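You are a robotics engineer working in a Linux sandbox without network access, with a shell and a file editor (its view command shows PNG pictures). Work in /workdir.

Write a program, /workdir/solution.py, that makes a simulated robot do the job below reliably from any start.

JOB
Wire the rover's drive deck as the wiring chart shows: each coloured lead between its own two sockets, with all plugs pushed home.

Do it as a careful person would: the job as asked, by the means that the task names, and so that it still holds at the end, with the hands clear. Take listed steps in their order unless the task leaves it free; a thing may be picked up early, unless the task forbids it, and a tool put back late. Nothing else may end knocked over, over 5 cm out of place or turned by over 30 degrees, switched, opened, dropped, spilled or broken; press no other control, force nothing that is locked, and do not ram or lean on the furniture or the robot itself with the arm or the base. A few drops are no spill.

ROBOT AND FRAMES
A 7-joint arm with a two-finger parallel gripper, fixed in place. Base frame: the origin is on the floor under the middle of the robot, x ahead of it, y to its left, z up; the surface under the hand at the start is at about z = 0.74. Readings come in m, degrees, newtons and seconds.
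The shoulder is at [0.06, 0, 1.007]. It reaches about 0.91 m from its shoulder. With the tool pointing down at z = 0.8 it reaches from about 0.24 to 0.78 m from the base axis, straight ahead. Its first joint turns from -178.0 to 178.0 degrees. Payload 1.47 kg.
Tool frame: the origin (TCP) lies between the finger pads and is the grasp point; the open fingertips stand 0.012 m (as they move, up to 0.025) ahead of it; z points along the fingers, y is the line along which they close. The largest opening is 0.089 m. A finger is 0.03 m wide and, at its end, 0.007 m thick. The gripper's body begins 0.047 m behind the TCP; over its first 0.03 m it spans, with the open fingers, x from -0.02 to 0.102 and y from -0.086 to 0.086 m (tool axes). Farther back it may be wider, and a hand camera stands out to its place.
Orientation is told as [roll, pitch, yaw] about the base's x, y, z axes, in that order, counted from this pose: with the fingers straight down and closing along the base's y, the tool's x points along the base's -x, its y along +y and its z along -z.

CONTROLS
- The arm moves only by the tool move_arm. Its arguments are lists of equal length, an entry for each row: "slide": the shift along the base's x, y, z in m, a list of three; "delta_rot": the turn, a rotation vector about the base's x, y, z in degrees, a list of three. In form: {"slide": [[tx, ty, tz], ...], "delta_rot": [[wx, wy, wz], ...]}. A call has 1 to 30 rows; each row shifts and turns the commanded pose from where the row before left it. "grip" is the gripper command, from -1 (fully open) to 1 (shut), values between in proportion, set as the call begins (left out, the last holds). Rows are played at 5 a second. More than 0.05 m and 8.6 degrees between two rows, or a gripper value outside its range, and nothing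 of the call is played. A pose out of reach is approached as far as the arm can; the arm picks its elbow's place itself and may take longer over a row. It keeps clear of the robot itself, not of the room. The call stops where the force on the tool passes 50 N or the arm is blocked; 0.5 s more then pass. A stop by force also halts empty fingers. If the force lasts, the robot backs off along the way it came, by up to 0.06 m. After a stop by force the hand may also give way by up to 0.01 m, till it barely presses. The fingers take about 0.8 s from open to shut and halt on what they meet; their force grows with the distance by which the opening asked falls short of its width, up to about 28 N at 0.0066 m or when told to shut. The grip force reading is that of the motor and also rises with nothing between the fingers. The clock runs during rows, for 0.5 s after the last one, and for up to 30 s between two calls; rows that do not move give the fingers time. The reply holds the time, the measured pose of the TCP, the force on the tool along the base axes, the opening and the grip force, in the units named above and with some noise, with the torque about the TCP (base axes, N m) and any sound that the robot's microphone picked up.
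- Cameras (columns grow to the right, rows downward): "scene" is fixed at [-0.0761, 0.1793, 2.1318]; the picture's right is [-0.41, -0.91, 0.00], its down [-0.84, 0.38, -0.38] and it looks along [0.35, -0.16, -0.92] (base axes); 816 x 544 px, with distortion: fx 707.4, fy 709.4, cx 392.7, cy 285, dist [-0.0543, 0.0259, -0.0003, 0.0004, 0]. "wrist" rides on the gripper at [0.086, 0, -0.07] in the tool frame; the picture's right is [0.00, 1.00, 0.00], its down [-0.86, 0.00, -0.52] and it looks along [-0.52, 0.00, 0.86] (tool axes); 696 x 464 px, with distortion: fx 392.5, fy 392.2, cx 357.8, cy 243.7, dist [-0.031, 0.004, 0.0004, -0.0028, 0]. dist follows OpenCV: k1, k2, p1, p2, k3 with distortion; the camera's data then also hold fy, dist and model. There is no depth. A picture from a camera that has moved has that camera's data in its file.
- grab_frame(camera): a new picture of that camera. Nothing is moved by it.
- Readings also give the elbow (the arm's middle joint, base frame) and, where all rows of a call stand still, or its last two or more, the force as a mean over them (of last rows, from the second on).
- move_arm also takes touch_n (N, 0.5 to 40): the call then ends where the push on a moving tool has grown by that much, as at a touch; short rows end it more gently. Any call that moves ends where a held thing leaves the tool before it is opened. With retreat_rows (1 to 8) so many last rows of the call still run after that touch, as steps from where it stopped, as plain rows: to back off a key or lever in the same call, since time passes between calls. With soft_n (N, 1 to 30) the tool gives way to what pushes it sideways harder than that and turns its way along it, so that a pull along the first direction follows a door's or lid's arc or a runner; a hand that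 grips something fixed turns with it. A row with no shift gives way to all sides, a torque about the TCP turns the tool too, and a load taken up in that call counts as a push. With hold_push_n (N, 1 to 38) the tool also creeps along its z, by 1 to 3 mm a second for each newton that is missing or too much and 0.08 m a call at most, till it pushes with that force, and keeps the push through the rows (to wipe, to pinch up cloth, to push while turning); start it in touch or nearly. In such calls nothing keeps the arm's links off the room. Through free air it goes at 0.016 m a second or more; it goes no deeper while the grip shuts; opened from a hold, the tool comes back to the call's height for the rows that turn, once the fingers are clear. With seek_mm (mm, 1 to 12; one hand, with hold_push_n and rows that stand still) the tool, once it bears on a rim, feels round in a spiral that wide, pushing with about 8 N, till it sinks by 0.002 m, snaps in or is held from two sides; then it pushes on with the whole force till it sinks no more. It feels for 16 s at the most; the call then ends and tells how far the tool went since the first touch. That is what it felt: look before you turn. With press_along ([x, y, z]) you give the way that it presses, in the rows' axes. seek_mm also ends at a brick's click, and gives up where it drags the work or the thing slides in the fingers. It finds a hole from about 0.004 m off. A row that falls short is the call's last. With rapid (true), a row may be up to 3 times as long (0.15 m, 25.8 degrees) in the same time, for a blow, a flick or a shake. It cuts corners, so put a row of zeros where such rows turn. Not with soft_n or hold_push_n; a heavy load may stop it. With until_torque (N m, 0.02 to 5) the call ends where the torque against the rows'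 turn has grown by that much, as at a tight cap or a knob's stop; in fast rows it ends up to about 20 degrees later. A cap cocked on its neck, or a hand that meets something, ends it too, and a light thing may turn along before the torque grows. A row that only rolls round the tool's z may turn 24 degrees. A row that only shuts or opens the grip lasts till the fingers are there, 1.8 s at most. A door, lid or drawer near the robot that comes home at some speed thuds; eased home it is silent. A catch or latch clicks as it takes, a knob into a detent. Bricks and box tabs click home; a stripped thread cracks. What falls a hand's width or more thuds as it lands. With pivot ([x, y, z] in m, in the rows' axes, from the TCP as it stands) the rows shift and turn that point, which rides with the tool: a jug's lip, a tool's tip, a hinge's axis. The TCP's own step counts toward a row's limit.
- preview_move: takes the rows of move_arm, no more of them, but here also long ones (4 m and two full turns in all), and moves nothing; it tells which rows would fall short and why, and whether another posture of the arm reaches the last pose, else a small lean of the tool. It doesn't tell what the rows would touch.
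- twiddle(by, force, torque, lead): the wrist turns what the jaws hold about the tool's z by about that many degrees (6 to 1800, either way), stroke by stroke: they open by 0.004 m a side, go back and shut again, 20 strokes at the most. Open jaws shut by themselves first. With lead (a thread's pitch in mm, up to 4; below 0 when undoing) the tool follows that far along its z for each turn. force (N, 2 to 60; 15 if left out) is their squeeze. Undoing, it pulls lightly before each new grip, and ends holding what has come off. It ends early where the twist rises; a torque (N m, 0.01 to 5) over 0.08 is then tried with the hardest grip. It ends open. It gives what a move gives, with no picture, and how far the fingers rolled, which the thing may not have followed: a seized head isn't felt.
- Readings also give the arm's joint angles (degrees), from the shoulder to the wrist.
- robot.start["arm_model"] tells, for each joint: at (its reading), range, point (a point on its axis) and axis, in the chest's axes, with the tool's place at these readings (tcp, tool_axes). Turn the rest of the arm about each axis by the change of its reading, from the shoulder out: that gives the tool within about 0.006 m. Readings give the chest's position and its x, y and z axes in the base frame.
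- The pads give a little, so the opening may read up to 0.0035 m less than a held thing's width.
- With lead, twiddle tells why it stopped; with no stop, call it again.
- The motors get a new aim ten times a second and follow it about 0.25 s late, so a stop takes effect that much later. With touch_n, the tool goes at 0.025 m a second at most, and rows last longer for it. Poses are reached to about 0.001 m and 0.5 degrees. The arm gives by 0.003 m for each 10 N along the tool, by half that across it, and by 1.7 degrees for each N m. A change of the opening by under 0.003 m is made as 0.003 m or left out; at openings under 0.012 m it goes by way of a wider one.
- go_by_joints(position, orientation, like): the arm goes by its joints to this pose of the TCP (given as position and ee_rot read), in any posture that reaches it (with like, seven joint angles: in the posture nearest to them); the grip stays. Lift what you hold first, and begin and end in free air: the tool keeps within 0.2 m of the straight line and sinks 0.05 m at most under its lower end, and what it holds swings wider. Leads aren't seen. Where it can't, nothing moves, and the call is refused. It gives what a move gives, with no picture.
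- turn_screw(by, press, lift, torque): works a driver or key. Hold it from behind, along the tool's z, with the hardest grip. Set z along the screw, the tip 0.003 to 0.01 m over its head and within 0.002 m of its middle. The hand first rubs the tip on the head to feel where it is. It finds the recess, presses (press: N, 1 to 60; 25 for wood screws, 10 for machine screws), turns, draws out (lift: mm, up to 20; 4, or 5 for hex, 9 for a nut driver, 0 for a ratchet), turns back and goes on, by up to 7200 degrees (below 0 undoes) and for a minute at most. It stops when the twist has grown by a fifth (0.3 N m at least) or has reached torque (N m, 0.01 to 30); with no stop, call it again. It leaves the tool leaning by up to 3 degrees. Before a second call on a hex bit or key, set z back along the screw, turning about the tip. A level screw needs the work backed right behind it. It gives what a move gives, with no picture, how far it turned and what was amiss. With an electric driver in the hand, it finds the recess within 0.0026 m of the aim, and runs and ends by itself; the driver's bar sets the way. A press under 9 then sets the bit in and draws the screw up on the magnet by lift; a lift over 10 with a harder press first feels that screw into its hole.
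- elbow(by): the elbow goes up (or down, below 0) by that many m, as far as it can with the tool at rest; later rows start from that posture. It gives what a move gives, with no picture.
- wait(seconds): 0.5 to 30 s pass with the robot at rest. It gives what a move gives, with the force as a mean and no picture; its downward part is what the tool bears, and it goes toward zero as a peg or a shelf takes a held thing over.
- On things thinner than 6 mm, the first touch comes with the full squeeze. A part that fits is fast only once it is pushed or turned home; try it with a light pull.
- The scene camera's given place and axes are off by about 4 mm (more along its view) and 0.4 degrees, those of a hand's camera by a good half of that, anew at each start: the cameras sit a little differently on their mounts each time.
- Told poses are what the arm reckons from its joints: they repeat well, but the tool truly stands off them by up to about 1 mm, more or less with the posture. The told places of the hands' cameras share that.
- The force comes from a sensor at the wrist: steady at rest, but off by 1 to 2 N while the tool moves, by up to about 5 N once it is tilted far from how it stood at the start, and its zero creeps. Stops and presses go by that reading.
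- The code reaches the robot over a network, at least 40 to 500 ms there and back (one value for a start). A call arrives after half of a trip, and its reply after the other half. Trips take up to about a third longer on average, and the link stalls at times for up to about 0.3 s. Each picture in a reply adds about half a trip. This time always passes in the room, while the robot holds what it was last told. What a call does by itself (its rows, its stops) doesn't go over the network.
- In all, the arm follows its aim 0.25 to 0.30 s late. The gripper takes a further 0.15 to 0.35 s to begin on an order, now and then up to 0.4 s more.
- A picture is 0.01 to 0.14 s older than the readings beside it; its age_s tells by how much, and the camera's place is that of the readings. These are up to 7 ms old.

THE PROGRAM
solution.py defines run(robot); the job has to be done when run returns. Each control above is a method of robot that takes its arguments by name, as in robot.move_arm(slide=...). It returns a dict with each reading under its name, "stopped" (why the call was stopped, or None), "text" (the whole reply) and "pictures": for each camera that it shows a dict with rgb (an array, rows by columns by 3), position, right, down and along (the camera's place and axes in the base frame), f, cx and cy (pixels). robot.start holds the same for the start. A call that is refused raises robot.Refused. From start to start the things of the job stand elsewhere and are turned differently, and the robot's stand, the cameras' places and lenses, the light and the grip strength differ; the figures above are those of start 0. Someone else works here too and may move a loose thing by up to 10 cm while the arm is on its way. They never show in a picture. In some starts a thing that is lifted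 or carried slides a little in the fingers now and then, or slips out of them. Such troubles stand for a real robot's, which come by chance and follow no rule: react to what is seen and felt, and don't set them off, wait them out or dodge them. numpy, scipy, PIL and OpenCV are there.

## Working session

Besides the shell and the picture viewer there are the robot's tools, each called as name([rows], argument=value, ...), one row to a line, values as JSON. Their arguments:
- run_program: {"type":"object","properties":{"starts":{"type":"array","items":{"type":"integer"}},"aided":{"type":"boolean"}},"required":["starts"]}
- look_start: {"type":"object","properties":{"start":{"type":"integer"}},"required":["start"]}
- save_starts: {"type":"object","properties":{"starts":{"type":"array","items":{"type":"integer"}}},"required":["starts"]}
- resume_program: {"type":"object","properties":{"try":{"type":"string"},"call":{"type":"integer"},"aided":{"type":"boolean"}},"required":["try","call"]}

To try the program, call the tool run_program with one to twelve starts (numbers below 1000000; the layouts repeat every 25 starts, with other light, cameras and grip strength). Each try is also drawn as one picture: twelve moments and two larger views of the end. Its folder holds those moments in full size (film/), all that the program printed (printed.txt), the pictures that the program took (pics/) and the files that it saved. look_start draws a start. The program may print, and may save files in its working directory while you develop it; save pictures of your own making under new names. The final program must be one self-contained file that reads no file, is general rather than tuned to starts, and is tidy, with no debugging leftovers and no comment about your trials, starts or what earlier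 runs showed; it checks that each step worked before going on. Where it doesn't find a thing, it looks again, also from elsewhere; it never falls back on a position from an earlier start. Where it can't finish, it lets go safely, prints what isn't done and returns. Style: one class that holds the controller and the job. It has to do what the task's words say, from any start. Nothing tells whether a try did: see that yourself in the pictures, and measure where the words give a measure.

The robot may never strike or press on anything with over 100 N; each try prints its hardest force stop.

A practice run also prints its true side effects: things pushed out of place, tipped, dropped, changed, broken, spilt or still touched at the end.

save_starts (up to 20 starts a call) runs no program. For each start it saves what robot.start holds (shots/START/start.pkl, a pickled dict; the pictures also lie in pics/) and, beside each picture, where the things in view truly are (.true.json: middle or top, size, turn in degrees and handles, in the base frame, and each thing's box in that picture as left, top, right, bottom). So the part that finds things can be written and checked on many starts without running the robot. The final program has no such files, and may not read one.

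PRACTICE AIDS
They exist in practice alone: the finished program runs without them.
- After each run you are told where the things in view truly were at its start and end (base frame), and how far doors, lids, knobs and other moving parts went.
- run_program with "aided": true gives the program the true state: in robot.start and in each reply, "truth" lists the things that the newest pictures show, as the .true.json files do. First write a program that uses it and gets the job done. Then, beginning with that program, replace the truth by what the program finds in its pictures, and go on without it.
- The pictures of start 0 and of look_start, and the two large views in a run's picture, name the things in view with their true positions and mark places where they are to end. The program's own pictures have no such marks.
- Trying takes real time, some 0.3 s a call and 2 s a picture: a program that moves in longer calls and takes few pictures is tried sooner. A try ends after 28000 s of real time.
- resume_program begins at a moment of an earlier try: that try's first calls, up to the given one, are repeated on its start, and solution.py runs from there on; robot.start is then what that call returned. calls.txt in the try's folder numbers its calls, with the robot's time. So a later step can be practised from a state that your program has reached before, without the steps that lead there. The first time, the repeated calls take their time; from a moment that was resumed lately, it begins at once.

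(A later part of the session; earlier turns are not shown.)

```bash
cd /workdir && cat devtail.py; for d in runs/03[1-7]_*/; do if [ -f $d/log.txt ]; then grep -iE -B4 -A1 "force on the tool|passed 50|stopped by force|force stop" $d/log.txt | cut -c1-260 | sed "s#^#$(basename $d) #"; fi; done | head -120
```

```text
# ---- development wrapper ----
import pickle, time, os, traceback, functools
np.set_printoptions(precision=4, suppress=True, linewidth=220)
LOG = open('log.txt', 'w')
def log(*a): print(*a, file=LOG, flush=True)
def short(v):
    if isinstance(v, SimpleNamespace): return 'shot' if hasattr(v, 'rgb') else short(vars(v))
    if isinstance(v, dict): return '{' + ' '.join(f'{k}:{short(x)}' for k, x in v.items()) + '}'
    if isinstance(v, (list, tuple, np.ndarray)): return '[' + ' '.join(short(x) for x in list(v)[:8]) + ']'
    if isinstance(v, (float, np.floating)): return f'{v:.4f}' if abs(v) < 1.5 else f'{v:.1f}'
    return str(v)
class Spy:
    def __init__(s, robot): s.r = robot; s.start = robot.start; s.Refused = robot.Refused; s.n = 0; s.t = 0; s.pic = None; s.aided = 'truth' in robot.start
    def __getattr__(s, name):
        def call(**k):
            s.n += 1
            r = getattr(s.r, name)(**k)
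            s.truth = r.get('truth')
            if name in ('grab_frame', 'preview_move') and 'heard' in r['text']: log('   between calls', [l for l in r['text'].split('\n') if 'heard' in l])
            if name == 'grab_frame': s.pic = r['pictures'][k['camera']]
            elif name == 'preview_move':
                if 'short' in r['text']: log('     pv', r['text'][:150])
            else:
                s.t = r['t']
                R = Rotation.from_euler('xyz', r['ee_rot'], degrees=True).as_matrix() @ tool_axes(180, 0)
                extra = [l for l in r['text'].split('\n') if not l.startswith(('joints allow', 'stops so far')) and l.split(':')[0] not in ('t','position','ee_rot','force','moment','opening','grip_force','joint angles','elbow','chest position','chest axes','mean force','mean moment')]
                opts = ' '.join(f'{a[:4]}={short(b)}' for a, b in k.items() if a in ('grip', 'hold_push_n', 'soft_n', 'seek_mm', 'touch_n'))
                log(f"  {s.n} t{r['t']:.0f} {name[:2]}{len(k.get('slide', ''))} {opts}", short(r['position']), short(tool_angles(R).round(1) + 0.), 'F', r['force'], 'M', r['moment'], r['opening'], r['grip_force'], 'J', np.round(r['joint angles']).astype(int).tolist() if len(k.get('slide', 'x' * 20)) > 12 else '', ' '.join(extra)[:200])
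            return r
        return call
class Dev(Wiring):
    shots = 0
    def look(self):
        shot = super().look(); self.shots += 1
        T = self.robot.truth or []
        q = dict(self.robot.pic); q.update(tcp=self.tcp, R=self.axes, truth=T, opening=self.state['opening'], mount=self.mount, white=self.white, deck=self.deck, skew=self.skew, chart=self.chart, seated=dict(self.seated), seats=dict(self.seats), laid=dict(self.laid), expected=dict(self.expected), held=vars(self.held).copy() if self.held else None, call=self.robot.n)
        q['rgb'] = None; cv2.imwrite(f'q{self.shots:03d}.png', self.robot.pic['rgb'][..., ::-1]); pickle.dump(q, open(f'q{self.shots:03d}.pkl', 'wb'))
        extra = ''
        if self.held:
            P = [x for x in T if x['name'] == self.held.colour + ' plug' and np.linalg.norm(np.array(x['centre']) - self.tcp) < .07]
            mid = self.held.tip - (PINS[self.held.colour][0] - .001) * in_tool(self.held.angle); way = self.axes @ in_tool(self.held.angle)
            extra = f"believed {(mid * 1000).round(1)} a{self.held.angle:.0f} off-vertical {np.degrees(np.arccos(-way[2])):.0f}"
            for x in P[:1]: extra += f" | true {((np.array(x['centre']) - self.tcp) @ self.axes * 1000).round(1)} off-vertical {x['tilt']} at {x['centre']}"
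        log('   pic', self.shots, extra)
        return shot
    def peek(self, what):
        if self.robot.aided: log('   peek', what); self.look()
    def press(self, force, slides, turns=None, **options):
        r = super().press(force, slides, turns, **options)
        return r
    def plug_in(self, name):
        self.snaps0 = self.heard['snap']; return super().plug_in(name)
    def move(self, *goals, **k):
        r = super().move(*goals, **k)
        if k.get('touch_n') in (4, 40) and self.state['stopped']: self.peek('caught')
        return r
    def stir(self, *a):
        self.peek('before stir'); super().stir(*a)
    def feel_tip(self, level):
        super().feel_tip(level); self.peek('after feel')
    def relocate(self, shots, colour, plug):
        t = time.process_time(); fit, ok = super().relocate(shots, colour, plug); t = time.process_time() - t
        P = [x for x in self.robot.truth or [] if x['name'] == colour + ' plug' and np.linalg.norm(np.array(x['centre']) - fit[:3]) < .04]
        log('   refit', ok, short(fit), f'{t:.1f}s', *[f"err {((fit[:3] - .001 * plug_axes(fit)[:, 0] - x['centre']) * 1000).round(1)} yaw {wrap(2 * (fit[3] - x['yaw'] - 90)) / 2:.0f} true dip {90 - x['tilt']}" for x in P])
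        return fit, ok
def traced(name):
    inner = getattr(Dev, name)
    def call(self, *a, **k):
        if name not in QUIET: log(f'{name}', short(a), f'call {self.robot.n}')
        try: r = inner(self, *a, **k)
        except RuntimeError as e: log(f'{name} !! {e}'); raise
        if r is not None: log(f' {name} ->', short(r[:4] if name in ('entries', 'lay_ways') else r))
        return r
    setattr(Dev, name, call)
QUIET = ('lay_ways', 'find_plugs')
for name in QUIET + ('wire_end', 'take', 'bring_first', 'bring_second', 'plug_in', 'swivel', 'put_back', 'unplug', 'check_seats', 'feel_tip', 'rock_home', 'stir', 'disentangle', 'set_in', 'rake', 'push_fully', 'unwind_'):
    if hasattr(Dev, name): traced(name)
START = int(os.getcwd().split('start')[-1].split('_')[0]) if 'start' in os.getcwd() else -1
031_start79 wire_end !! the plug is out of reach
031_start79 wire_end [green] call 442
031_start79 unplug [5] call 442
031_start79   444 t706 mo15 grip=0.3251 [0.3767 -0.0943 0.8460] [-89.7 -11.7] F [0.0, 0.4, 0.2] M [-0.07, 0.0, 0.0] 0.03 0.1 J [-35, -12, 13, 151, 19, 47, 53] 
031_start79   445 t708 mo2 touc=12 [0.3792 -0.0944 0.8161] [-89.5 -11.9] F [-0.1, 0.4, 0.7] M [-0.06, 0.0, 0.0] 0.03 0.0 J  stopped in row 2: the force on the tool changed by as much as was asked; the commanded pose now lies on the row's line, as far along as the tool got
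031_start79   446 t709 mo1 grip=0.1901 [0.3791 -0.0944 0.8161] [-89.5 -11.9] F [0.0, 0.4, 0.4] M [-0.06, 0.01, 0.0] 0.0361 0.0 J  
031_start79 --
031_start79   612 t1023 mo4 hold=2 soft=1 [0.3844 -0.0842 0.8071] [-0.2000 -8.4] F [-0.9, 1.3, 10.6] M [0.15, 0.35, -0.02] 0.016 28.4 J  
031_start79   613 t1025 mo1 grip=0.4151 [0.3844 -0.0841 0.8071] [-0.2000 -8.5] F [0.3, 0.3, 0.5] M [-0.03, 0.04, -0.02] 0.026 0.1 J  
031_start79   614 t1026 mo3  [0.3836 -0.0842 0.8380] [-0.2000 -7.9] F [0.5, 0.1, -0.1] M [-0.02, 0.03, -0.03] 0.026 0.0 J  
031_start79 disentangle [] call 614
031_start79   615 t1031 mo5 touc=4 [0.4443 -0.0843 0.9079] [0.1000 6.0] F [-0.1, 0.4, -0.6] M [-0.04, 0.12, 0.0] 0.026 0.2 J  stopped in row 4: the force on the tool changed by as much as was asked; the commanded pose now lies on the row's line, as far along as the tool g
031_start79    peek caught
031_start87   131 t217 mo5 grip=0.4151 [0.4743 -0.3096 0.8351] [-2.4 59.8] F [0.1, 0.3, -0.6] M [-0.02, -0.07, -0.03] 0.0258 0.1 J  
031_start87    pic 29 
031_start87    refit True [0.5175 -0.3123 0.7479 -2.8 -0.0287 0.0002] 0.5s err [-0.5 -0.2 -0.1] yaw 2 true dip 0
031_start87   134 t219 mo3 grip=0.4151 [0.4890 -0.3115 0.7959] [-2.5 60.3] F [-0.4, 0.2, -0.4] M [-0.02, -0.08, -0.01] 0.0258 0.2 J  
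031_start87   135 t221 mo3 touc=8 [0.4994 -0.3112 0.7704] [-3.0 59.9] F [-0.5, 0.0, 0.4] M [0.0, -0.09, -0.01] 0.0258 0.0 J  stopped in row 3: the force on the tool changed by as much as was asked; the commanded pose now lies on the row's line, as far along as the tool go
031_start87   136 t223 mo1 grip=1.0000 [0.4993 -0.3112 0.7703] [-3.0 59.9] F [-0.5, 0.1, -0.3] M [-0.02, -0.08, -0.01] 0.016 28.2 J  
031_start92   412 t681 mo5 grip=0.4151 [0.4645 -0.2037 0.8398] [-49.1 47.7] F [0.0, 0.0, 0.4] M [0.04, 0.05, 0.01] 0.0259 0.0 J  
031_start92    pic 72 
031_start92    refit True [0.4815 -0.2240 0.7481 308.8 0.1517 0.0093] 3.1s err [-2.1 -0.2 -1.9] yaw -2 true dip 8
031_start92   415 t686 mo3 grip=0.4151 [0.4689 -0.2091 0.7986] [-51.5 45.9] F [0.1, 0.1, 0.4] M [0.03, 0.05, 0.0] 0.0259 0.1 J  
031_start92   416 t687 mo3 touc=8 [0.4719 -0.2104 0.7838] [-51.0 45.9] F [0.0, 0.9, 2.2] M [0.06, 0.09, -0.01] 0.0259 0.0 J  stopped in row 2: the force on the tool changed by as much as was asked; the commanded pose now lies on the row's line, as far along as the tool go
031_start92 rake [{pose:[[0.4722 -0.2123 0.7689] -51.2 45.8] angle:44 askew:0 plug:[0.4815 -0.2240 0.7481 308.8 0.1517 0.0093] width:0.0160 back:[-0.0855 0.1065 0.9906] before:[[0.4662 -0.2049 0.8383] -51.2 45.8] off:0.0625 way:[[[0.4662 -0.2049 0.8383] -51.2 45.8]]}] cal
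031_start95    pic 57 
031_start95    refit True [0.4686 -0.2379 0.7539 241.5 28.3 0.9628] 0.6s err [1.  0.9 0.4] yaw 4 true dip 30
031_start95   324 t644 mo1 grip=1.0000 [0.4744 -0.2312 0.8518] [-115.6 36.5] F [-0.3, -0.3, -0.6] M [-0.02, -0.01, 0.03] 0.0 22.7 J  
031_start95   325 t646 mo6  [0.4557 -0.2768 0.7933] [-118.4 8.0] F [-0.4, -0.1, -0.2] M [0.0, -0.06, 0.02] 0.0 22.1 J  
031_start95   326 t648 mo2 touc=4 [0.4568 -0.2774 0.7802] [-118.4 8.0] F [-0.4, 0.1, 0.6] M [0.03, 0.0, 0.02] 0.0 22.0 J  stopped in row 1: the force on the tool changed by as much as was asked; the commanded pose now lies on the row's line, as far along as the tool got
031_start95    peek caught
031_start95 --
031_start95    pic 60 
031_start95    refit True [0.4692 -0.2387 0.7519 240.7 23.1 1.9] 0.3s err [0.7 1.1 0.3] yaw 3 true dip 22
031_start95   338 t663 mo1 grip=1.0000 [0.4742 -0.2276 0.8450] [-118.2 38.9] F [-0.1, -0.6, -0.6] M [0.01, 0.01, 0.0] 0.0 22.8 J  
031_start95   339 t665 mo6  [0.4566 -0.2780 0.7927] [-119.2 8.2] F [-0.3, -0.3, -0.3] M [0.04, -0.05, 0.01] 0.0 22.9 J  
031_start95   340 t667 mo2 touc=4 [0.4577 -0.2772 0.7803] [-119.2 8.2] F [-0.5, -0.1, -0.2] M [0.03, -0.08, 0.01] 0.0 22.4 J  stopped in row 1: the force on the tool changed by as much as was asked; the commanded pose now lies on the row's line, as far along as the tool g
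031_start95    peek caught
031_start98   383 t639 mo5 grip=0.4151 [0.4657 0.2823 0.8341] [135.2 55.7] F [0.9, 0.4, -0.1] M [-0.01, 0.1, 0.11] 0.026 0.1 J  
031_start98    pic 64 
031_start98    refit True [0.4383 0.3097 0.7476 135.5 0.2525 0.0068] 0.6s err [-0.   1.  -1.4] yaw 88 true dip 5
031_start98   386 t641 mo3 grip=0.4151 [0.4573 0.2914 0.7958] [135.8 55.6] F [0.9, 0.1, -0.2] M [0.01, 0.11, 0.08] 0.026 0.0 J  
031_start98   387 t643 mo3 touc=8 [0.4547 0.2935 0.7823] [135.4 55.7] F [0.7, -0.2, 1.3] M [-0.02, 0.08, 0.09] 0.026 0.0 J  stopped in row 2: the force on the tool changed by as much as was asked; the commanded pose now lies on the row's line, as far along as the tool got
031_start98 rake [{pose:[[0.4508 0.2974 0.7668] 135.5 55.7] angle:34 askew:0 plug:[0.4383 0.3097 0.7476 135.5 0.2525 0.0068] width:0.0160 back:[0.2173 -0.2137 0.9524] before:[[0.4660 0.2824 0.8335] 135.5 55.7] off:0.0089 way:[[[0.4660 0.2824 0.8335] 135.5 55.7]]}] call 38
031_start98 --
031_start98   399 t668 mo5 grip=0.4151 [0.4489 0.2981 0.8397] [135.3 39.6] F [0.8, 0.5, -0.2] M [-0.04, 0.12, 0.08] 0.0264 0.0 J  
031_start98    pic 67 
031_start98    refit True [0.4382 0.3100 0.7476 135.5 0.2073 0.0089] 0.6s err [-0.1  1.3 -1.4] yaw 88 true dip 4
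031_start98   402 t670 mo3 grip=0.4151 [0.4486 0.3004 0.7997] [135.3 39.6] F [0.8, 0.3, -0.3] M [-0.02, 0.12, 0.07] 0.0264 0.1 J  
031_start98   403 t672 mo3 touc=8 [0.4492 0.3005 0.7848] [135.4 40.1] F [1.1, 0.4, 1.4] M [-0.02, 0.11, 0.09] 0.0264 0.5 J  stopped in row 2: the force on the tool changed by as much as was asked; the commanded pose now lies on the row's line, as far along as the tool got
031_start98 rake [{pose:[[0.4478 0.3005 0.7691] 135.5 39.8] angle:50 askew:0 plug:[0.4382 0.3100 0.7476 135.5 0.2073 0.0089] width:0.0160 back:[0.0223 -0.0219 0.9995] before:[[0.4494 0.2990 0.8391] 135.5 39.8] off:0.0071 way:[[[0.4494 0.2990 0.8391] 135.5 39.8]]}] call 40
031_start98 --
031_start98   414 t690 mo5 grip=0.4151 [0.4384 0.3084 0.8394] [135.1 27.9] F [0.8, 0.2, -0.3] M [-0.01, 0.14, 0.05] 0.0264 0.0 J  
031_start98    pic 70 
031_start98    refit True [0.4385 0.3097 0.7476 135.3 0.1638 0.0087] 0.4s err [ 0.2  1.  -1.4] yaw 88 true dip 4
031_start98   417 t692 mo3 grip=0.4151 [0.4433 0.3049 0.7985] [135.1 28.0] F [0.8, 0.4, -0.1] M [-0.05, 0.12, 0.06] 0.0264 0.0 J  
031_start98   418 t695 mo3 touc=8 [0.4473 0.3016 0.7731] [135.1 28.0] F [0.9, 0.2, -0.1] M [-0.01, 0.16, 0.06] 0.0264 0.1 J  stopped in row 3: the force on the tool changed by as much as was asked; the commanded pose now lies on the row's line, as far along as the tool go
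031_start98 rake [{pose:[[0.4473 0.3010 0.7693] 135.3 27.8] angle:62 askew:0 plug:[0.4385 0.3097 0.7476 135.3 0.1638 0.0087] width:0.0160 back:[-0.1255 0.1240 0.9843] before:[[0.4385 0.3097 0.8382] 135.3 27.8] off:0.0102 way:[[[0.4385 0.3097 0.8382] 135.3 27.8]]}] call 41
037_start113   408 t779 mo5 grip=0.4151 [0.4948 0.2363 0.8390] [127.1 49.9] F [-0.2, 1.6, -0.3] M [-0.15, -0.01, 0.1] 0.0259 0.1 J  
037_start113    pic 65 
037_start113    refit True [0.4763 0.2610 0.7508 128.4 12.4 1.9] 0.4s err [ 0.9 -0.8 -0. ] yaw -90 true dip 14
037_start113   411 t782 mo3 grip=0.4151 [0.4884 0.2462 0.8021] [128.5 48.0] F [0.1, 0.9, -0.1] M [-0.1, 0.01, 0.08] 0.0259 0.0 J  
037_start113   412 t784 mo3 touc=8 [0.4873 0.2484 0.7797] [128.5 47.5] F [-0.3, 1.0, 0.6] M [-0.18, -0.06, 0.07] 0.0259 0.0 J  stopped in row 3: the force on the tool changed by as much as was asked; the commanded pose now lies on the row's line, as far along as the tool g
037_start113 rake [{pose:[[0.4852 0.2497 0.7726] 128.4 47.6] angle:30 askew:0 plug:[0.4763 0.2610 0.7508 128.4 12.4 1.9] width:0.0164 back:[0.1037 -0.1308 0.9860] before:[[0.4925 0.2406 0.8416] 128.4 47.6] off:0.0573 way:[[[0.4925 0.2406 0.8416] 128.4 47.6]]}] call 412
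037_start115   422 t702 mo5 grip=0.4151 [0.3593 0.2601 0.8475] [112.5 39.5] F [0.2, -0.2, -0.5] M [0.05, 0.05, 0.0] 0.0259 0.0 J  
037_start115    pic 65 
037_start115    refit True [0.3541 0.2720 0.7539 112.7 21.2 3.6] 0.4s err [-0.5 -0.9  2.3] yaw 2 true dip 21
037_start115   425 t704 mo3 grip=0.4151 [0.3585 0.2609 0.8075] [113.0 39.0] F [0.2, -0.2, -0.3] M [0.02, 0.05, 0.01] 0.0259 0.0 J  
037_start115   426 t706 mo3 touc=8 [0.3596 0.2614 0.7851] [112.4 39.2] F [-0.1, -1.0, 1.1] M [0.03, 0.01, 0.0] 0.0259 0.0 J  stopped in row 3: the force on the tool changed by as much as was asked; the commanded pose now lies on the row's line, as far along as the tool got
037_start115 rake [{pose:[[0.3584 0.2619 0.7777] 112.7 38.8] angle:30 askew:0 plug:[0.3541 0.2720 0.7539 112.7 21.2 3.6] width:0.0167 back:[0.0056 -0.0133 0.9999] before:[[0.3587 0.2610 0.8477] 112.7 38.8] off:0.0168 way:[[[0.3587 0.2610 0.8477] 112.7 38.8]]}] call 426
037_start119    pic 45 believed [-5.9  0.  26.5] a30 off-vertical 4
037_start119 set_in [[0.4067 -0.0119 0.7726] -136.9 -26.1] call 283
037_start119   284 t580 mo2  [0.3957 -0.0228 0.8345] [-136.8 -26.1] F [0.1, -0.2, -0.5] M [0.05, 0.0, 0.03] 0.0161 27.7 J  
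037_start119   285 t582 mo2 touc=6 [0.3958 -0.0223 0.8205] [-136.9 -25.8] F [0.4, 0.0, -0.2] M [0.02, 0.05, 0.03] 0.0161 27.8 J  
037_start119   286 t595 mo3 hold=28 seek=6 soft=1 [0.3943 -0.0251 0.8012] [-134.7 -35.3] F [-1.7, 1.0, 3.2] M [0.04, 0.09, 0.05] 0.0161 27.8 J  the tool went since the first touch: [-0.003, -0.0028, -0.0117] heard: snap stopped in row 3: the force on the tool passed its li
037_start119  set_in -> True
037_start120   425 t807 mo5 grip=0.4151 [0.5120 -0.2793 0.8478] [-62.1 30.4] F [0.6, -0.5, 0.7] M [0.13, 0.08, -0.03] 0.0258 0.0 J  
037_start120    pic 66 
037_start120    refit True [0.5115 -0.2777 0.7519 298.7 28.5 9.4] 3.1s err [-0.9  1.1 -0.7] yaw 1 true dip 28
037_start120   428 t812 mo3 grip=0.4020 [0.5086 -0.2746 0.8066] [-61.5 31.4] F [0.4, -0.4, 0.6] M [0.1, 0.06, -0.02] 0.0258 0.1 J  
037_start120   429 t814 mo3 touc=8 [0.5107 -0.2708 0.7853] [-61.1 31.9] F [0.3, 0.2, 2.3] M [0.12, 0.09, -0.03] 0.0258 0.0 J  stopped in row 3: the force on the tool changed by as much as was asked; the commanded pose now lies on the row's line, as far along as the tool go
037_start120 rake [{pose:[[0.5078 -0.2709 0.7768] -61.3 31.5] angle:30 askew:0 plug:[0.5115 -0.2777 0.7519 298.7 28.5 9.4] width:0.0176 back:[0.0540 -0.0987 0.9937] before:[[0.5116 -0.2778 0.8464] -61.3 31.5] off:0.0285 way:[[[0.5116 -0.2778 0.8464] -61.3 31.5]]}] call 429
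037_start120 --
037_start120   440 t836 mo5 grip=0.3711 [0.5241 -0.2992 0.8432] [-60.8 14.6] F [-0.2, -0.5, 0.6] M [0.1, -0.04, 0.01] 0.0289 0.0 J  
037_start120    pic 69 
037_start120    refit True [0.5115 -0.2775 0.7536 297.9 20.8 20.9] 0.4s err [0.  0.3 0.9] yaw -0 true dip 26
037_start120   443 t838 mo3 grip=0.3729 [0.5136 -0.2814 0.8071] [-62.0 19.1] F [-0.1, -0.5, 0.7] M [0.1, -0.02, 0.02] 0.0289 0.1 J  
037_start120   444 t840 mo3 touc=8 [0.5110 -0.2736 0.7839] [-62.1 19.7] F [0.0, -0.1, 1.0] M [0.11, -0.01, 0.01] 0.0289 0.0 J  stopped in row 3: the force on the tool changed by as much as was asked; the commanded pose now lies on the row's line, as far along as the tool g
037_start120 rake [{pose:[[0.5091 -0.2730 0.7784] -62.1 19.2] angle:50 askew:0 plug:[0.5115 -0.2775 0.7536 297.9 20.8 20.9] width:0.0189 back:[0.1504 -0.2842 0.9469] before:[[0.5196 -0.2929 0.8447] -62.1 19.2] off:0.1161 way:[[[0.5196 -0.2929 0.8447] -62.1 19.2]]}] call 44
037_start92   423 t722 mo5 grip=0.3750 [0.4692 -0.2104 0.8452] [-49.0 41.0] F [0.1, 0.0, 0.6] M [0.04, 0.06, 0.01] 0.0287 0.1 J  
037_start92    pic 70 
037_start92    refit True [0.4793 -0.2218 0.7518 310.6 17.3 19.6] 0.5s err [-1.4  1.   0. ] yaw 1 true dip 20
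037_start92   426 t724 mo3 grip=0.3754 [0.4693 -0.2098 0.8045] [-49.3 43.0] F [0.1, 0.3, 0.7] M [0.03, 0.07, -0.01] 0.0287 0.1 J  
037_start92   427 t726 mo3 touc=8 [0.4715 -0.2114 0.7841] [-49.5 42.6] F [-1.1, -0.4, 2.6] M [0.0, 0.1, -0.02] 0.0276 0.6 J  stopped in row 3: the force on the tool changed by as much as was asked; the commanded pose now lies on the row's line, as far along as the tool go
037_start92 rake [{pose:[[0.4712 -0.2123 0.7748] -49.4 42.7] angle:30 askew:0 plug:[0.4793 -0.2218 0.7518 310.6 17.3 19.6] width:0.0188 back:[-0.0527 0.0616 0.9967] before:[[0.4675 -0.2080 0.8445] -49.4 42.7] off:0.0412 way:[[[0.4675 -0.2080 0.8445] -49.4 42.7]]}] call 42
```

```bash
cd /workdir && grep -h -B3 -A2 "passed its li" runs/0[23]*/log.txt | cut -c1-330 | tail -80; grep -c "passed its li" runs/0[23]*/log.txt | grep -v ':0'; nproc; uptime
```

```text
  308 t537 mo4 touc=4 [0.3571 -0.0292 0.8443] [-130.5 -36.9] F [0.3, 0.8, 2.5] M [-0.14, -0.02, -0.04] 0.0333 0.0 J  stopped in row 1: the force on the tool changed by as much as was asked; the commanded pose now lies on the row's line, as far along as the tool got
  309 t540 mo30  [0.3440 -0.0352 0.8680] [-132.5 -37.8] F [-0.6, -2.3, -3.9] M [-0.01, 0.15, -0.09] 0.0333 0.7 J [-9, -34, -23, 170, 39, 43, 76] stopped in row 12: the force on the tool passed its limit at 59 N (the readings are from after the stop); the commanded pose is now the measured one
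  310 t542 mo5  [0.3363 -0.0409 0.8739] [-133.7 -37.6] F [0.8, -3.2, -6.0] M [0.12, 0.24, -0.08] 0.0336 1.1 J  stopped in row 3: the force on the tool passed its limit at 62 N (the readings are from after the stop); the commanded pose is now the measured one
  311 t544 go0  [0.3423 -0.0416 0.8721] [-122.2 -38.0] F [-3.0, -11.2, -15.6] M [0.5, 0.39, -0.31] 0.0347 0.4 J [-9, -31, -25, 167, 36, 47, 66] stopped: the force on the tool passed its limit at 74 N (the readings are from after the stop); the commanded pose is now the measured one
   pic 49 
disentangle [] call 312
--
  322 t557 mo4 touc=4 [0.3519 -0.0246 0.8417] [-122.3 -37.6] F [-1.1, -0.3, 0.9] M [-0.09, 0.06, -0.05] 0.0376 0.1 J  stopped in row 1: the force on the tool changed by as much as was asked; the commanded pose now lies on the row's line, as far along as the tool got
  323 t558 mo4 touc=4 [0.3519 -0.0243 0.8463] [-122.4 -37.8] F [-1.4, -1.7, -1.5] M [-0.05, 0.04, -0.12] 0.0381 0.2 J  stopped in row 1: the force on the tool changed by as much as was asked; the commanded pose now lies on the row's line, as far along as the tool got
  324 t560 mo4 touc=4 [0.3524 -0.0251 0.8417] [-122.2 -37.6] F [-1.1, -0.4, 2.8] M [-0.17, 0.04, -0.05] 0.0376 0.1 J  stopped in row 1: the force on the tool changed by as much as was asked; the commanded pose now lies on the row's line, as far along as the tool got
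  325 t563 mo30  [0.3416 -0.0334 0.8676] [-124.4 -38.9] F [-0.3, -2.3, -3.6] M [-0.03, 0.17, -0.14] 0.0381 0.8 J [-9, -29, -24, 166, 38, 49, 68] stopped in row 12: the force on the tool passed its limit at 59 N (the readings are from after the stop); the commanded pose is now the measured one
  326 t565 mo6  [0.3335 -0.0401 0.8756] [-125.8 -39.3] F [0.7, -3.6, -6.7] M [0.14, 0.25, -0.13] 0.0397 0.9 J  stopped in row 3: the force on the tool passed its limit at 80 N (the readings are from after the stop); the commanded pose is now the measured one
  327 t568 go0  [0.4350 -0.3705 1.1700] [-89.8 17.6] F [0.2, 0.2, -0.3] M [-0.03, 0.03, -0.01] 0.0392 0.1 J [-30, 2, -9, 85, -14, 82, 52] heard: pop
   pic 50 
--
  280 t475 mo4 touc=4 [0.3818 0.0175 0.8548] [-136.8 -34.7] F [0.1, 0.6, -0.5] M [-0.06, -0.03, -0.04] 0.0259 0.2 J  
  281 t477 mo3 touc=4 [0.3817 0.0177 0.8684] [-136.7 -34.7] F [0.7, 0.3, -1.6] M [-0.02, -0.02, -0.03] 0.0259 0.4 J  stopped in row 1: the force on the tool changed by as much as was asked; the commanded pose now lies on the row's line, as far along as the tool got
  282 t481 mo4 touc=4 [0.4393 0.0716 0.8522] [-136.9 -34.7] F [-0.9, -1.8, -2.3] M [0.02, -0.03, -0.08] 0.0259 0.7 J  
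  283 t486 mo30  [0.4162 0.0580 0.8743] [-138.7 -32.0] F [1.1, -3.2, -5.0] M [0.14, 0.08, -0.07] 0.0311 1.5 J [4, -22, -2, 162, 55, 29, 96] stopped in row 16: the force on the tool passed its limit at 52 N (the readings are from after the stop); the commanded pose is now the measured one
  284 t488 mo5  [0.4017 0.0489 0.8774] [-139.6 -29.2] F [2.6, -3.0, -7.0] M [0.18, 0.12, -0.02] 0.0356 2.2 J  stopped in row 3: the force on the tool passed its limit at 60 N (the readings are from after the stop); the commanded pose is now the measured one
wire_end [yellow] call 284
take [yellow] call 284
--
  294 t508 mo4 touc=4 [0.3903 0.0450 0.8351] [-139.4 -29.1] F [0.8, 0.5, -0.7] M [-0.05, 0.03, 0.01] 0.0347 0.3 J  
  295 t511 mo4 touc=4 [0.3909 0.0448 0.8682] [-139.4 -29.1] F [0.7, -0.4, -2.0] M [0.01, 0.01, 0.0] 0.0353 0.0 J  stopped in row 2: the force on the tool changed by as much as was asked; the commanded pose now lies on the row's line, as far along as the tool got
  296 t514 mo4 touc=4 [0.4221 0.0716 0.8527] [-139.5 -29.1] F [-0.6, -1.5, -2.1] M [0.0, -0.02, -0.05] 0.0353 0.4 J  stopped in row 3: the force on the tool changed by as much as was asked; the commanded pose now lies on the row's line, as far along as the tool got
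  297 t518 mo30  [0.3975 0.0567 0.8712] [-140.7 -26.7] F [1.2, -3.0, -6.7] M [0.15, -0.03, 0.03] 0.0389 2.0 J [-2, -26, 6, 165, 47, 30, 107] stopped in row 16: the force on the tool passed its limit at 52 N (the readings are from after the stop); the commanded pose is now the measured one
  298 t520 mo5  [0.3867 0.0481 0.8737] [-141.2 -24.2] F [3.1, -2.9, -8.7] M [0.26, 0.06, 0.09] 0.0419 1.4 J  stopped in row 3: the force on the tool passed its limit at 63 N (the readings are from after the stop); the commanded pose is now the measured one
  299 t522 go0  [0.3994 0.0695 0.8725] [-117.0 -23.7] F [0.7, -2.3, -1.7] M [0.02, 0.07, -0.06] 0.0445 0.0 J [-5, -22, 9, 159, 41, 38, 89] heard: pop stopped: the force on the tool passed its limit at 66 N (the readings are from after the stop); the commanded pose is now the measured one
   pic 49 
disentangle [] call 300
--
  224 t406 mo18 grip=0.4151 [0.3335 -0.4901 0.9056] [175.9 42.2] F [0.0, -0.4, -0.4] M [0.08, 0.02, -0.08] 0.026 0.0 J [-42, 48, -11, 62, -22, 101, 134] 
   pic 40 
   refit True [0.3227 -0.3688 0.7478 175.9 -0.0967 -0.0038] 0.5s
  227 t408 mo5 grip=0.4151 [0.3509 -0.4362 0.8849] [175.9 54.7] F [1.4, -0.2, 1.7] M [0.01, 0.06, -0.07] 0.026 0.0 J  stopped in row 4: the force on the tool passed its limit at 73 N (the readings are from after the stop); the commanded pose is now the measured one
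  228 t411 mo8 soft=3 [0.3500 -0.4366 0.8847] [175.6 54.5] F [-0.1, -0.1, -0.1] M [0.06, 0.01, -0.08] 0.0336 0.2 J  
take !! the hand did not get where it was going
--
  235 t420 mo17 grip=0.4151 [0.5697 -0.5146 0.9089] [-3.7 41.9] F [0.6, -0.4, -0.4] M [0.06, 0.03, 0.01] 0.0256 0.1 J [-67, 39, 22, 87, 34, 32, -76] 
   pic 42 
   refit True [0.5957 -0.3946 0.7478 356.1 -0.0557 0.0001] 0.5s
  238 t423 mo5 grip=0.4151 [0.5608 -0.4501 0.8849] [-5.8 58.9] F [1.6, 0.5, -0.9] M [-0.04, 0.0, -0.13] 0.0256 0.1 J  stopped in row 5: the force on the tool passed its limit at 56 N (the readings are from after the stop); the commanded pose is now the measured one
  239 t425 mo8 soft=3 [0.5599 -0.4511 0.8841] [-5.7 58.7] F [1.0, 0.4, 0.4] M [0.0, -0.03, -0.01] 0.0325 0.1 J  
take !! the hand did not get where it was going
--
wire_end [red] call 499
bring_first [1] call 499
 lay_ways -> [94.0 90.0 86.0 82.0]
  501 t910 mo30  [0.3744 0.0817 0.9622] [-104.6 5.0] F [6.1, -4.0, -11.0] M [0.04, 0.36, -0.17] 0.016 27.6 J [-12, -19, 24, 134, 8, 77, 111] stopped in row 7: the force on the tool passed its limit at 67 N (the readings are from after the stop); the commanded pose is now the measured one
  502 t913 mo8 soft=3 [0.3754 0.0815 0.9616] [-104.4 4.9] F [4.7, -3.3, -9.1] M [0.04, 0.28, -0.14] 0.016 28.3 J  
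bring_first !! the hand did not get where it was going
--
  214 t376 mo18 grip=0.4151 [0.6424 -0.3242 0.9081] [5.3 42.2] F [0.4, 0.2, 0.5] M [-0.01, 0.1, -0.02] 0.026 0.0 J [-50, 26, 19, 106, 50, 23, -82] 
   pic 41 
   refit True [0.6721 -0.4413 0.7481 3.6 -0.0821 -0.0075] 0.5s
  217 t379 mo5 grip=0.4151 [0.6281 -0.4385 0.8331] [3.9 59.2] F [-0.5, 2.3, 0.0] M [-0.03, 0.08, -0.19] 0.0256 0.0 J  stopped in row 5: the force on the tool passed its limit at 50 N (the readings are from after the stop); the commanded pose is now the measured one
   pic 42 
   refit True [0.6726 -0.4409 0.7481 3.4 -0.0863 -0.0035] 0.6s
--
  233 t404 mo5 grip=0.4151 [0.6556 -0.4423 0.8397] [3.3 40.1] F [0.3, 0.2, 0.8] M [-0.02, 0.12, -0.03] 0.0264 0.1 J  
   pic 45 
   refit True [0.6727 -0.4409 0.7481 3.3 -0.0229 -0.0057] 0.8s
  236 t407 mo3 grip=0.4151 [0.6577 -0.4423 0.8324] [3.3 40.2] F [-0.2, 1.9, 2.2] M [-0.17, 0.13, -0.11] 0.0264 0.1 J  stopped in row 3: the force on the tool passed its limit at 83 N (the readings are from after the stop); the commanded pose is now the measured one
  237 t409 mo8 soft=3 [0.6576 -0.4427 0.8325] [3.2 40.2] F [0.2, 0.2, 1.0] M [-0.03, 0.12, -0.02] 0.0264 0.1 J  
take !! the hand did not get where it was going
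--
  212 t426 mo5 grip=0.4151 [0.2521 -0.5928 0.8379] [178.9 46.1] F [-0.2, -0.3, -0.4] M [0.04, 0.0, -0.04] 0.026 0.1 J  
   pic 42 
   refit True [0.2261 -0.5924 0.7472 178.8 -0.0284 -0.0024] 0.7s
  215 t429 mo3 grip=0.4151 [0.2528 -0.5995 0.8306] [179.6 44.0] F [1.0, 2.3, 2.8] M [-0.18, -0.08, 0.12] 0.026 0.2 J  stopped in row 3: the force on the tool passed its limit at 65 N (the readings are from after the stop); the commanded pose is now the measured one
  216 t431 mo8 soft=3 [0.2516 -0.5980 0.8307] [179.6 44.0] F [-0.1, -0.2, 1.3] M [-0.07, -0.03, -0.02] 0.0232 0.4 J  
take !! the hand did not get where it was going
--
set_in [[0.4067 -0.0119 0.7726] -136.9 -26.1] call 283
  284 t580 mo2  [0.3957 -0.0228 0.8345] [-136.8 -26.1] F [0.1, -0.2, -0.5] M [0.05, 0.0, 0.03] 0.0161 27.7 J  
  285 t582 mo2 touc=6 [0.3958 -0.0223 0.8205] [-136.9 -25.8] F [0.4, 0.0, -0.2] M [0.02, 0.05, 0.03] 0.0161 27.8 J  
  286 t595 mo3 hold=28 seek=6 soft=1 [0.3943 -0.0251 0.8012] [-134.7 -35.3] F [-1.7, 1.0, 3.2] M [0.04, 0.09, 0.05] 0.0161 27.8 J  the tool went since the first touch: [-0.003, -0.0028, -0.0117] heard: snap stopped in row 3: the force on the tool passed its limit at 63 N (the readings are from after the stop); the commanded pose
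 set_in -> True
push_fully [[0.4067 -0.0119 0.7726]] call 286
runs/020_start2/log.txt:11
runs/020_start5/log.txt:1
runs/021_start2/log.txt:7
runs/021_start5/log.txt:5
runs/022_start17/log.txt:3
runs/025_start63/log.txt:2
runs/025_start68/log.txt:1
runs/037_start119/log.txt:1
2
 11:47:48 up 1 day,  1:12,  0 users,  load average: 0.00, 0.00, 0.00
```

```bash
cd /workdir && python3 - <<'E'
import glob,re,numpy as np
# duration and outcome of seek presses, and of the pushes after them
rows=[]
for f in sorted(glob.glob('runs/03[1-7]_start*/log.txt')):
    L=open(f).read().split('\n')
    def pose(l):
        m=re.search(r' t(\d+) .*?\[(\S+) (\S+) (\S+)\] \[(\S+) (\S+)\] F \[(.*?)\]',l); return (int(m[1]),float(m[4]),float(m[6]),[float(x) for x in m[7].split(',')]) if m else None
    for i,l in enumerate(L):
        if 'hold=28' in l:
            p=pose(l); prev=next(pose(x) for x in L[i-1::-1] if pose(x))
            rows.append((f[5:-8],p[0]-prev[0],round((prev[1]-p[1])*1000,1),round(p[2]-prev[2],1),p[3][2],'snap' in l, re.sub(r'.*J ','',l)[-150:]))
print(len(rows), sum(r[5] for r in rows))
F=np.array([r[4] for r in rows]); print(np.percentile(F,[0,5,25,50,75,95,100]))
T=np.array([r[3] for r in rows]); print(np.percentile(T,[0,5,25,50,75,95,100]))
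import collections
print(collections.Counter(re.sub(r'[-\d.]+','#',r[6]) for r in rows).most_common(12))
E
```

```text
363 315
[-4.7  -0.79  0.1   0.6   1.3   7.7  13.6 ]
[-10.1  -8.5  -7.2  -5.5  -4.    0.1   3.9]
[('#, #, #] heard: snap stopped in row #: it sank and bears again, or is held from two sides; the commanded pose is now the measured one', 199), ('[#, #, #] heard: snap stopped in row #: it sank and bears again, or is held from two sides; the commanded pose is now the measured one', 81), (' the tool went since the first touch: [#, #, #]', 34), (' [#, #, #] heard: snap stopped in row #: it sank and bears again, or is held from two sides; the commanded pose is now the measured one', 17), (': [#, #, #] heard: snap stopped in row #: it sank and bears again, or is held from two sides; the commanded pose is now the measured one', 11), ('rst touch: [#, #, #] stopped in row #: it sank and bears again, or is held from two sides; the commanded pose is now the measured one', 7), ('h: [#, #, #] heard: snap stopped in row #: it sank and bears again, or is held from two sides; the commanded pose is now the measured one', 5), ('st touch: [#, #, #] stopped in row #: it sank and bears again, or is held from two sides; the commanded pose is now the measured one', 3), ('irst touch: [#, #, #] stopped in row #: it sank and bears again, or is held from two sides; the commanded pose is now the measured one', 3), ('first touch: [#, #, #] stopped in row #: it sank and bears again, or is held from two sides; the commanded pose is now the measured one', 1), ('ch: [#, #, #] heard: snap stopped in row #: it sank and bears again, or is held from two sides; the commanded pose is now the measured one', 1), ('#, #] heard: snap stopped in row #: the force on the tool passed its limit at # N (the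 readings are from after the stop); the commanded pose ', 1)]
```

```bash
cd /workdir && cat t_pat.py; for s in 144 137; do python3 t_pat.py 038_start$s; done; ls runs/038_start144/pics | head -5; cat runs/038_start144/pics/$(ls runs/038_start144/pics | grep json | head -1)
```

```text
import sys
L=[l.split() for l in open(f'runs/{sys.argv[1]}/calls.txt') if l[0].isdigit()]
t0=0; line=''
for n,t,_,name,*rest in L:
    d=float(t)-t0; t0=float(t)
    if name=='go_by_joints': print(line); line=f'{n}@{t}: J'
    elif name=='grab_frame': line+=' PIC'
    elif name=='preview_move': line+=' p'
    else: line+=f' {"w" if name=="wait" else ""}{d:.1f}'
    if rest: line+=str(rest)
print(line)

1@3.7: J PIC 1.9 PIC 2.8 PIC 3.1 PIC 4.1 PIC 4.0 PIC 3.1 PIC 2.1
16@28.6: J PIC
18@32.4: J PIC
20@37.4: J PIC p p p 4.4 PIC p 1.9 PIC p 1.5 2.0 1.4 1.1 p 6.7 2.7 PIC 1.2 1.5 4.9 2.2 1.5 1.7 1.3 2.0
47@80.9: J PIC p p p 4.3 PIC p 1.9 PIC p 1.3 2.1 1.5 1.1 p 6.7 6.8 1.9 PIC 1.2 1.5 9.5 2.2 2.1 1.6 1.7 1.4 1.9
76@138.9: J PIC p p p 5.1 PIC p 1.8 PIC p 1.3 2.1 1.5 1.2 p 7.5 3.5 PIC 1.2 1.6 6.4 2.1 1.5 1.4 1.3 2.7
103@194.3: J PIC p p p 4.2 PIC p 1.9 PIC p 1.3 2.1 1.3 1.2 p 7.2 3.9 PIC 2.0 1.6 5.1 1.5 1.3 1.2 1.3 2.1 1.5 2.0 1.3 2.1
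134@248.4: J PIC p p p 3.9 PIC p 2.5 PIC p 2.1 2.1 1.5 1.3 p 6.7 3.0 PIC 1.2 1.5 10.4 2.2 1.6 1.3 1.3 2.1
161@299.6: J PIC p p p 4.1 PIC p 2.6 PIC p 1.3 2.1 1.4 1.1 p 7.7 3.9 PIC 1.2 1.5 5.4 2.1 1.5 1.9 1.3 2.0
188@346.6: J PIC p p p 5.1 PIC p 1.7 PIC p 1.3 2.1 1.6 1.1 p 6.7 6.7 1.6 PIC 1.2 1.6 5.2 2.2 1.5 1.8 1.3 1.9
216@398.4: J PIC p p p 4.0 PIC p 1.9 PIC p 1.3 2.1 1.5 1.1 p 7.5 2.9 PIC 2.0 1.6 2.1 1.7 2.1 1.4 1.7 7.9 2.1 1.5 1.7 1.4 1.9
248@456.1: J PIC p 3.5 PIC p 1.7 PIC p 1.4 2.1 1.3 1.1 p 3.5 PIC 1.2 1.6 3.5 2.1 1.5 2.2 1.1 1.6 2.1 1.6 1.3 1.3 5.9 1.5
278@506.8: J PIC p 2.5 PIC p 1.7 PIC p 1.3 2.1 1.4 1.2 p 5.1 PIC 1.3 1.6 8.1 2.2 1.5 1.9 1.3 5.9 1.5
303@553.5: J PIC p 3.1 PIC p 1.9 PIC p 1.4 2.1 1.5 1.2 p 3.3 PIC 1.3 1.5 5.5 2.2 1.5 1.9 1.4 5.8 1.5
328@597.6: J PIC p 2.8 PIC p 1.5 PIC p 1.6 2.1 1.6 1.2 p 4.5 PIC 1.2 1.5 4.6 2.1 1.6 1.7 1.4 5.9 1.5
353@641.8: J PIC p 2.7 PIC p 1.7 PIC p 1.3 2.2 1.2 1.2 p 4.6 PIC 1.3 1.5 7.6 2.2 1.5 2.1 1.3 5.9 1.6
378@687.4: J PIC p 2.8 PIC p 1.9 PIC p 1.3 2.1 1.6 1.1 p 3.3 PIC 1.3 1.6 17.5 1.9 2.2 2.1 1.5 1.8 1.3 5.8 1.6
405@745.5: J PIC p 2.5 PIC p 1.7 PIC p 1.4 2.1 1.5 1.1 p 3.7 PIC 1.3 1.5 5.2 2.1 1.6 1.7 1.4 5.8 1.7
430@788.4: J PIC p 2.3 PIC p 1.9 PIC p 1.3 2.2 1.5 1.1 p 3.7 PIC 1.2 1.5 8.7 2.1 1.5 1.8 1.3 5.8 1.5
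455@835.1: J PIC
457@838.1: J PIC
459@841.2: J PIC

1@3.5: J PIC 1.5 PIC 2.6 PIC 2.9 PIC 3.8 PIC 4.0 PIC 2.9 PIC 2.0
16@26.9: J PIC
18@31.1: J PIC
20@37.0: J PIC
22@41.8: J PIC p 5.1 PIC p 1.9 PIC p 1.2 2.0 1.4 1.0 p 8.2 4.0 PIC 1.3 1.4 7.0 2.0 1.5 1.6 1.2 2.0
47@88.9: J PIC p p p 4.8 PIC p 1.8 PIC p 1.2 2.0 1.4 1.0 p 6.9 3.4 PIC 1.1 1.4 12.1 2.0 1.2 2.0 1.4 2.0 2.0 1.4 1.7 1.0 1.2 1.2 1.4 1.8 1.3 1.8
84@154.7: J PIC p p p 4.3 PIC p 1.8 PIC p 1.2 2.0 1.4 1.0 p 6.7 2.8 PIC 1.1 1.4 17.6 1.8 2.0 1.4 1.7 1.2 1.8
112@216.4: J PIC p p p 4.2 PIC p 1.6 PIC p 1.2 2.0 1.4 1.0 p 6.7 4.0 PIC 1.1 1.4 4.3 1.4 1.2 1.0 1.4 2.0 1.4 1.7 1.2 2.0
143@265.4: J PIC p p p 3.8 PIC p 1.6 PIC p 1.2 2.0 1.4 1.0 p 6.8 2.6 PIC 1.1 1.4 6.5 2.0 1.4 1.6 1.2 1.8
170@306.7: J PIC p p p 4.0 PIC p 1.8 PIC p 1.2 2.2 3.4 3.9 1.6 2.0
187@330.8: J PIC p p p 4.2 PIC p 1.6 PIC p 1.2 2.0 1.4 1.0 p 6.9 3.0 PIC 1.1 1.4 4.8 2.0 1.5 1.7 1.2 1.8
214@372.7: J PIC p p p 4.0 PIC p 1.6 PIC p 1.2 2.0 1.6 1.0 p 6.6 3.9 PIC 1.1 1.4 9.1 2.0 1.4 1.6 1.2 1.8
241@419.0: J PIC p p p 4.5 PIC p 1.6 PIC p 1.3 2.0 1.2 1.2 p 6.7 2.2 PIC 1.1 1.4 2.0 1.6 2.3 2.0 2.0 2.0 1.5 1.6 1.2 1.9
272@466.4: J PIC p 2.2 PIC p 1.4 PIC p 1.2 2.0 1.6 1.0 p 3.0 PIC 1.1 1.4 5.3 2.1 1.4 1.6 1.2 6.1 1.7
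297@506.6: J PIC p 2.2 PIC p 1.7 PIC p 1.2 2.1 1.2 1.0 p 4.6 PIC 1.0 1.5 4.4 2.0 1.4 1.6 1.2 5.8 1.4
322@546.0: J PIC p 2.4 PIC p 1.6 PIC p 1.2 2.0 1.4 1.0 p 3.0 PIC 1.1 1.4 6.1 2.0 1.4 1.9 1.2 5.7 1.4
347@586.4: J PIC p 3.5 PIC p 1.7 PIC p 1.2 2.0 1.4 1.0 p 4.7 PIC 1.1 1.4 2.0 1.6 2.3 2.1 2.0 2.0 1.4 1.6 1.2 5.7 1.4
376@633.8: J PIC p 2.2 PIC p 1.8 PIC p 1.2 2.0 1.2 1.0 p 4.2 PIC 1.1 1.4 17.6 1.8 2.0 1.5 1.6 1.2 5.7 1.5
402@686.8: J PIC p 3.0 PIC p 1.6 PIC p 1.3 2.0 1.2 1.0 p 3.6 PIC 1.1 1.5 5.1 2.0 1.5 1.6 1.2 5.8 1.4
427@726.1: J PIC p 2.2 PIC p 1.4 PIC p 1.2 2.0 1.2 1.0 p 3.3 PIC 1.1 1.4 4.0 2.0 1.4 1.4 1.2 5.7 1.4
452@762.8: J PIC p 2.6 PIC p 2.3 PIC p 1.3 1.9 1.4 1.1 p 3.4 PIC 1.1 1.4 2.0 1.6 2.3 1.9 2.0 1.4 1.6 1.8 1.2 2.0 1.4 1.6 1.2 5.7 1.4
485@813.9: J PIC 2.8 PIC
489@820.1: J PIC
000_scene.json
000_scene.png
000_wrist.json
000_wrist.png
002_wrist.json
{"position": [0.0069, 0.2094, 2.2031], "right": [-0.3745, -0.9272, 0.0], "down": [-0.8552, 0.3454, -0.3865], "along": [0.3584, -0.1447, -0.9223], "f": 707.4, "cx": 392.7, "cy": 285.0, "fy": 709.4, "dist": [-0.0543, 0.0259, -0.0003, 0.0004, 0], "model": "radial", "age_s": 0.072}
```

```bash
cd /workdir && cat > solution.py <<'E'
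def run(robot):
    print(robot.start['text'])
    print(robot.wait(seconds=.5)['text'])
E
sed -n '120,128p;262,272p;392,400p' runs/038_start144/calls.txt | tr '\n' ';'
```

```text
120 221.0 s move_arm;121 221.2 s grab_frame;122 223.2 s move_arm;123 224.8 s move_arm;124 229.9 s move_arm;125 231.4 s move_arm;126 232.7 s move_arm;127 233.9 s move_arm;128 235.2 s move_arm;262 473.4 s move_arm;263 473.6 s grab_frame;264 474.8 s move_arm;265 476.4 s move_arm;266 479.9 s move_arm;267 482.0 s move_arm;268 483.5 s move_arm;269 485.7 s move_arm;270 486.8 s move_arm;271 488.4 s move_arm;272 490.5 s move_arm;392 705.2 s move_arm;393 705.4 s grab_frame;394 706.7 s move_arm;395 708.3 s move_arm;396 725.8 s move_arm;397 727.7 s move_arm;398 729.9 s move_arm;399 732.0 s move_arm;400 733.5 s move_arm;
```

resume_program(try="038_start144", call=123)

```text
start 144: the program ran to its end; ended at 226 s after 1 calls; force stops 0; side effects: drive green lead b is still touched; picture: runs/039_start144/film.png
truly, at the start (base frame, m): red lead middle [0.549, 0.349, 0.744]; red plug middle [0.413, 0.354, 0.748], turned -92.0 degrees; red plug middle [0.686, 0.344, 0.748], turned -92.0 degrees; yellow lead middle [0.569, -0.385, 0.744]; yellow plug middle [0.438, -0.348, 0.748], turned -106.0 degrees; yellow plug middle [0.701, -0.422, 0.748], turned -106.0 degrees; blue lead middle [0.551, 0.422, 0.744]; blue plug middle [0.417, 0.397, 0.748], turned -79.0 degrees; blue plug middle [0.685, 0.447, 0.748], turned -79.0 degrees; white lead middle [0.515, 0.256, 0.744]; white plug middle [0.378, 0.258, 0.748], turned -91.0 degrees; white plug middle [0.651, 0.255, 0.748], turned -91.0 degrees; green lead middle [0.461, -0.209, 0.744]; green plug middle [0.326, -0.191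, 0.748], turned -98.0 degrees; green plug middle [0.597, -0.227, 0.748], turned -98.0 degrees; orange lead middle [0.481, 0.301, 0.744]
truly, at the end (base frame, m): red lead middle [0.531, 0.154, 0.804]; red plug middle [0.566, 0.272, 0.753], turned 158.0 degrees; red plug middle [0.515, 0.063, 0.787], turned 175.0 degrees; yellow lead middle [0.569, -0.385, 0.744]; yellow plug middle [0.438, -0.345, 0.748], turned -109.0 degrees; yellow plug middle [0.701, -0.422, 0.748], turned -106.0 degrees; blue lead middle [0.55, 0.426, 0.744]; blue plug middle [0.415, 0.418, 0.748], turned -91.0 degrees; blue plug middle [0.685, 0.447, 0.748], turned -79.0 degrees; white lead middle [0.479, -0.161, 0.802]; white plug middle [0.479, -0.279, 0.752], turned -163.0 degrees; green lead middle [0.499, 0.15, 0.815]; green plug middle [0.459, 0.254, 0.756], turned -157.0 degrees; green plug middle [0.477, 0.065, 0.8], turned 145.0 degrees; orange lead middle [0.482, 0.292, 0.744]; orange plug middle [0.345, 0.291, 0.748], turned -99.0 degrees
t: 224.8
position: [0.4659, 0.0513, 0.8186]
ee_rot: [-0.4, -29.8, 54.4]
force: [0.7, -1.3, -0.5]
moment: [0.18, 0.06, 0.1]
opening: 0.016
grip_force: 27.8
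joint angles: [-34.7, -1.0, 37.3, 150.0, 66.4, 25.7, 68.4]
elbow: [0.1079, 0.0051, 1.3012]
joints allow a turn about the tool's z of: [100.0, -240.0]
chest position: [-0.0001, -0.0001, 1.0071]
chest axes: [[1.0, 0.0, 0.0], [0.0, 1.0, 0.0], [0.0, 0.0, 1.0]]
t: 226.0
position: [0.466, 0.0511, 0.8188]
ee_rot: [-0.4, -29.9, 54.4]
force: [0.9, -1.4, -0.3]
mean force: [0.82, -1.21, -0.31]
moment: [0.17, 0.1, 0.12]
opening: 0.016
grip_force: 28.1
joint angles: [-34.7, -1.1, 37.2, 150.0, 66.4, 25.7, 68.4]
elbow: [0.1079, 0.0051, 1.3012]
chest position: [-0.0001, -0.0001, 1.0071]
chest axes: [[1.0, 0.0, 0.0], [0.0, 1.0, 0.0], [0.0, 0.0, 1.0]]
```

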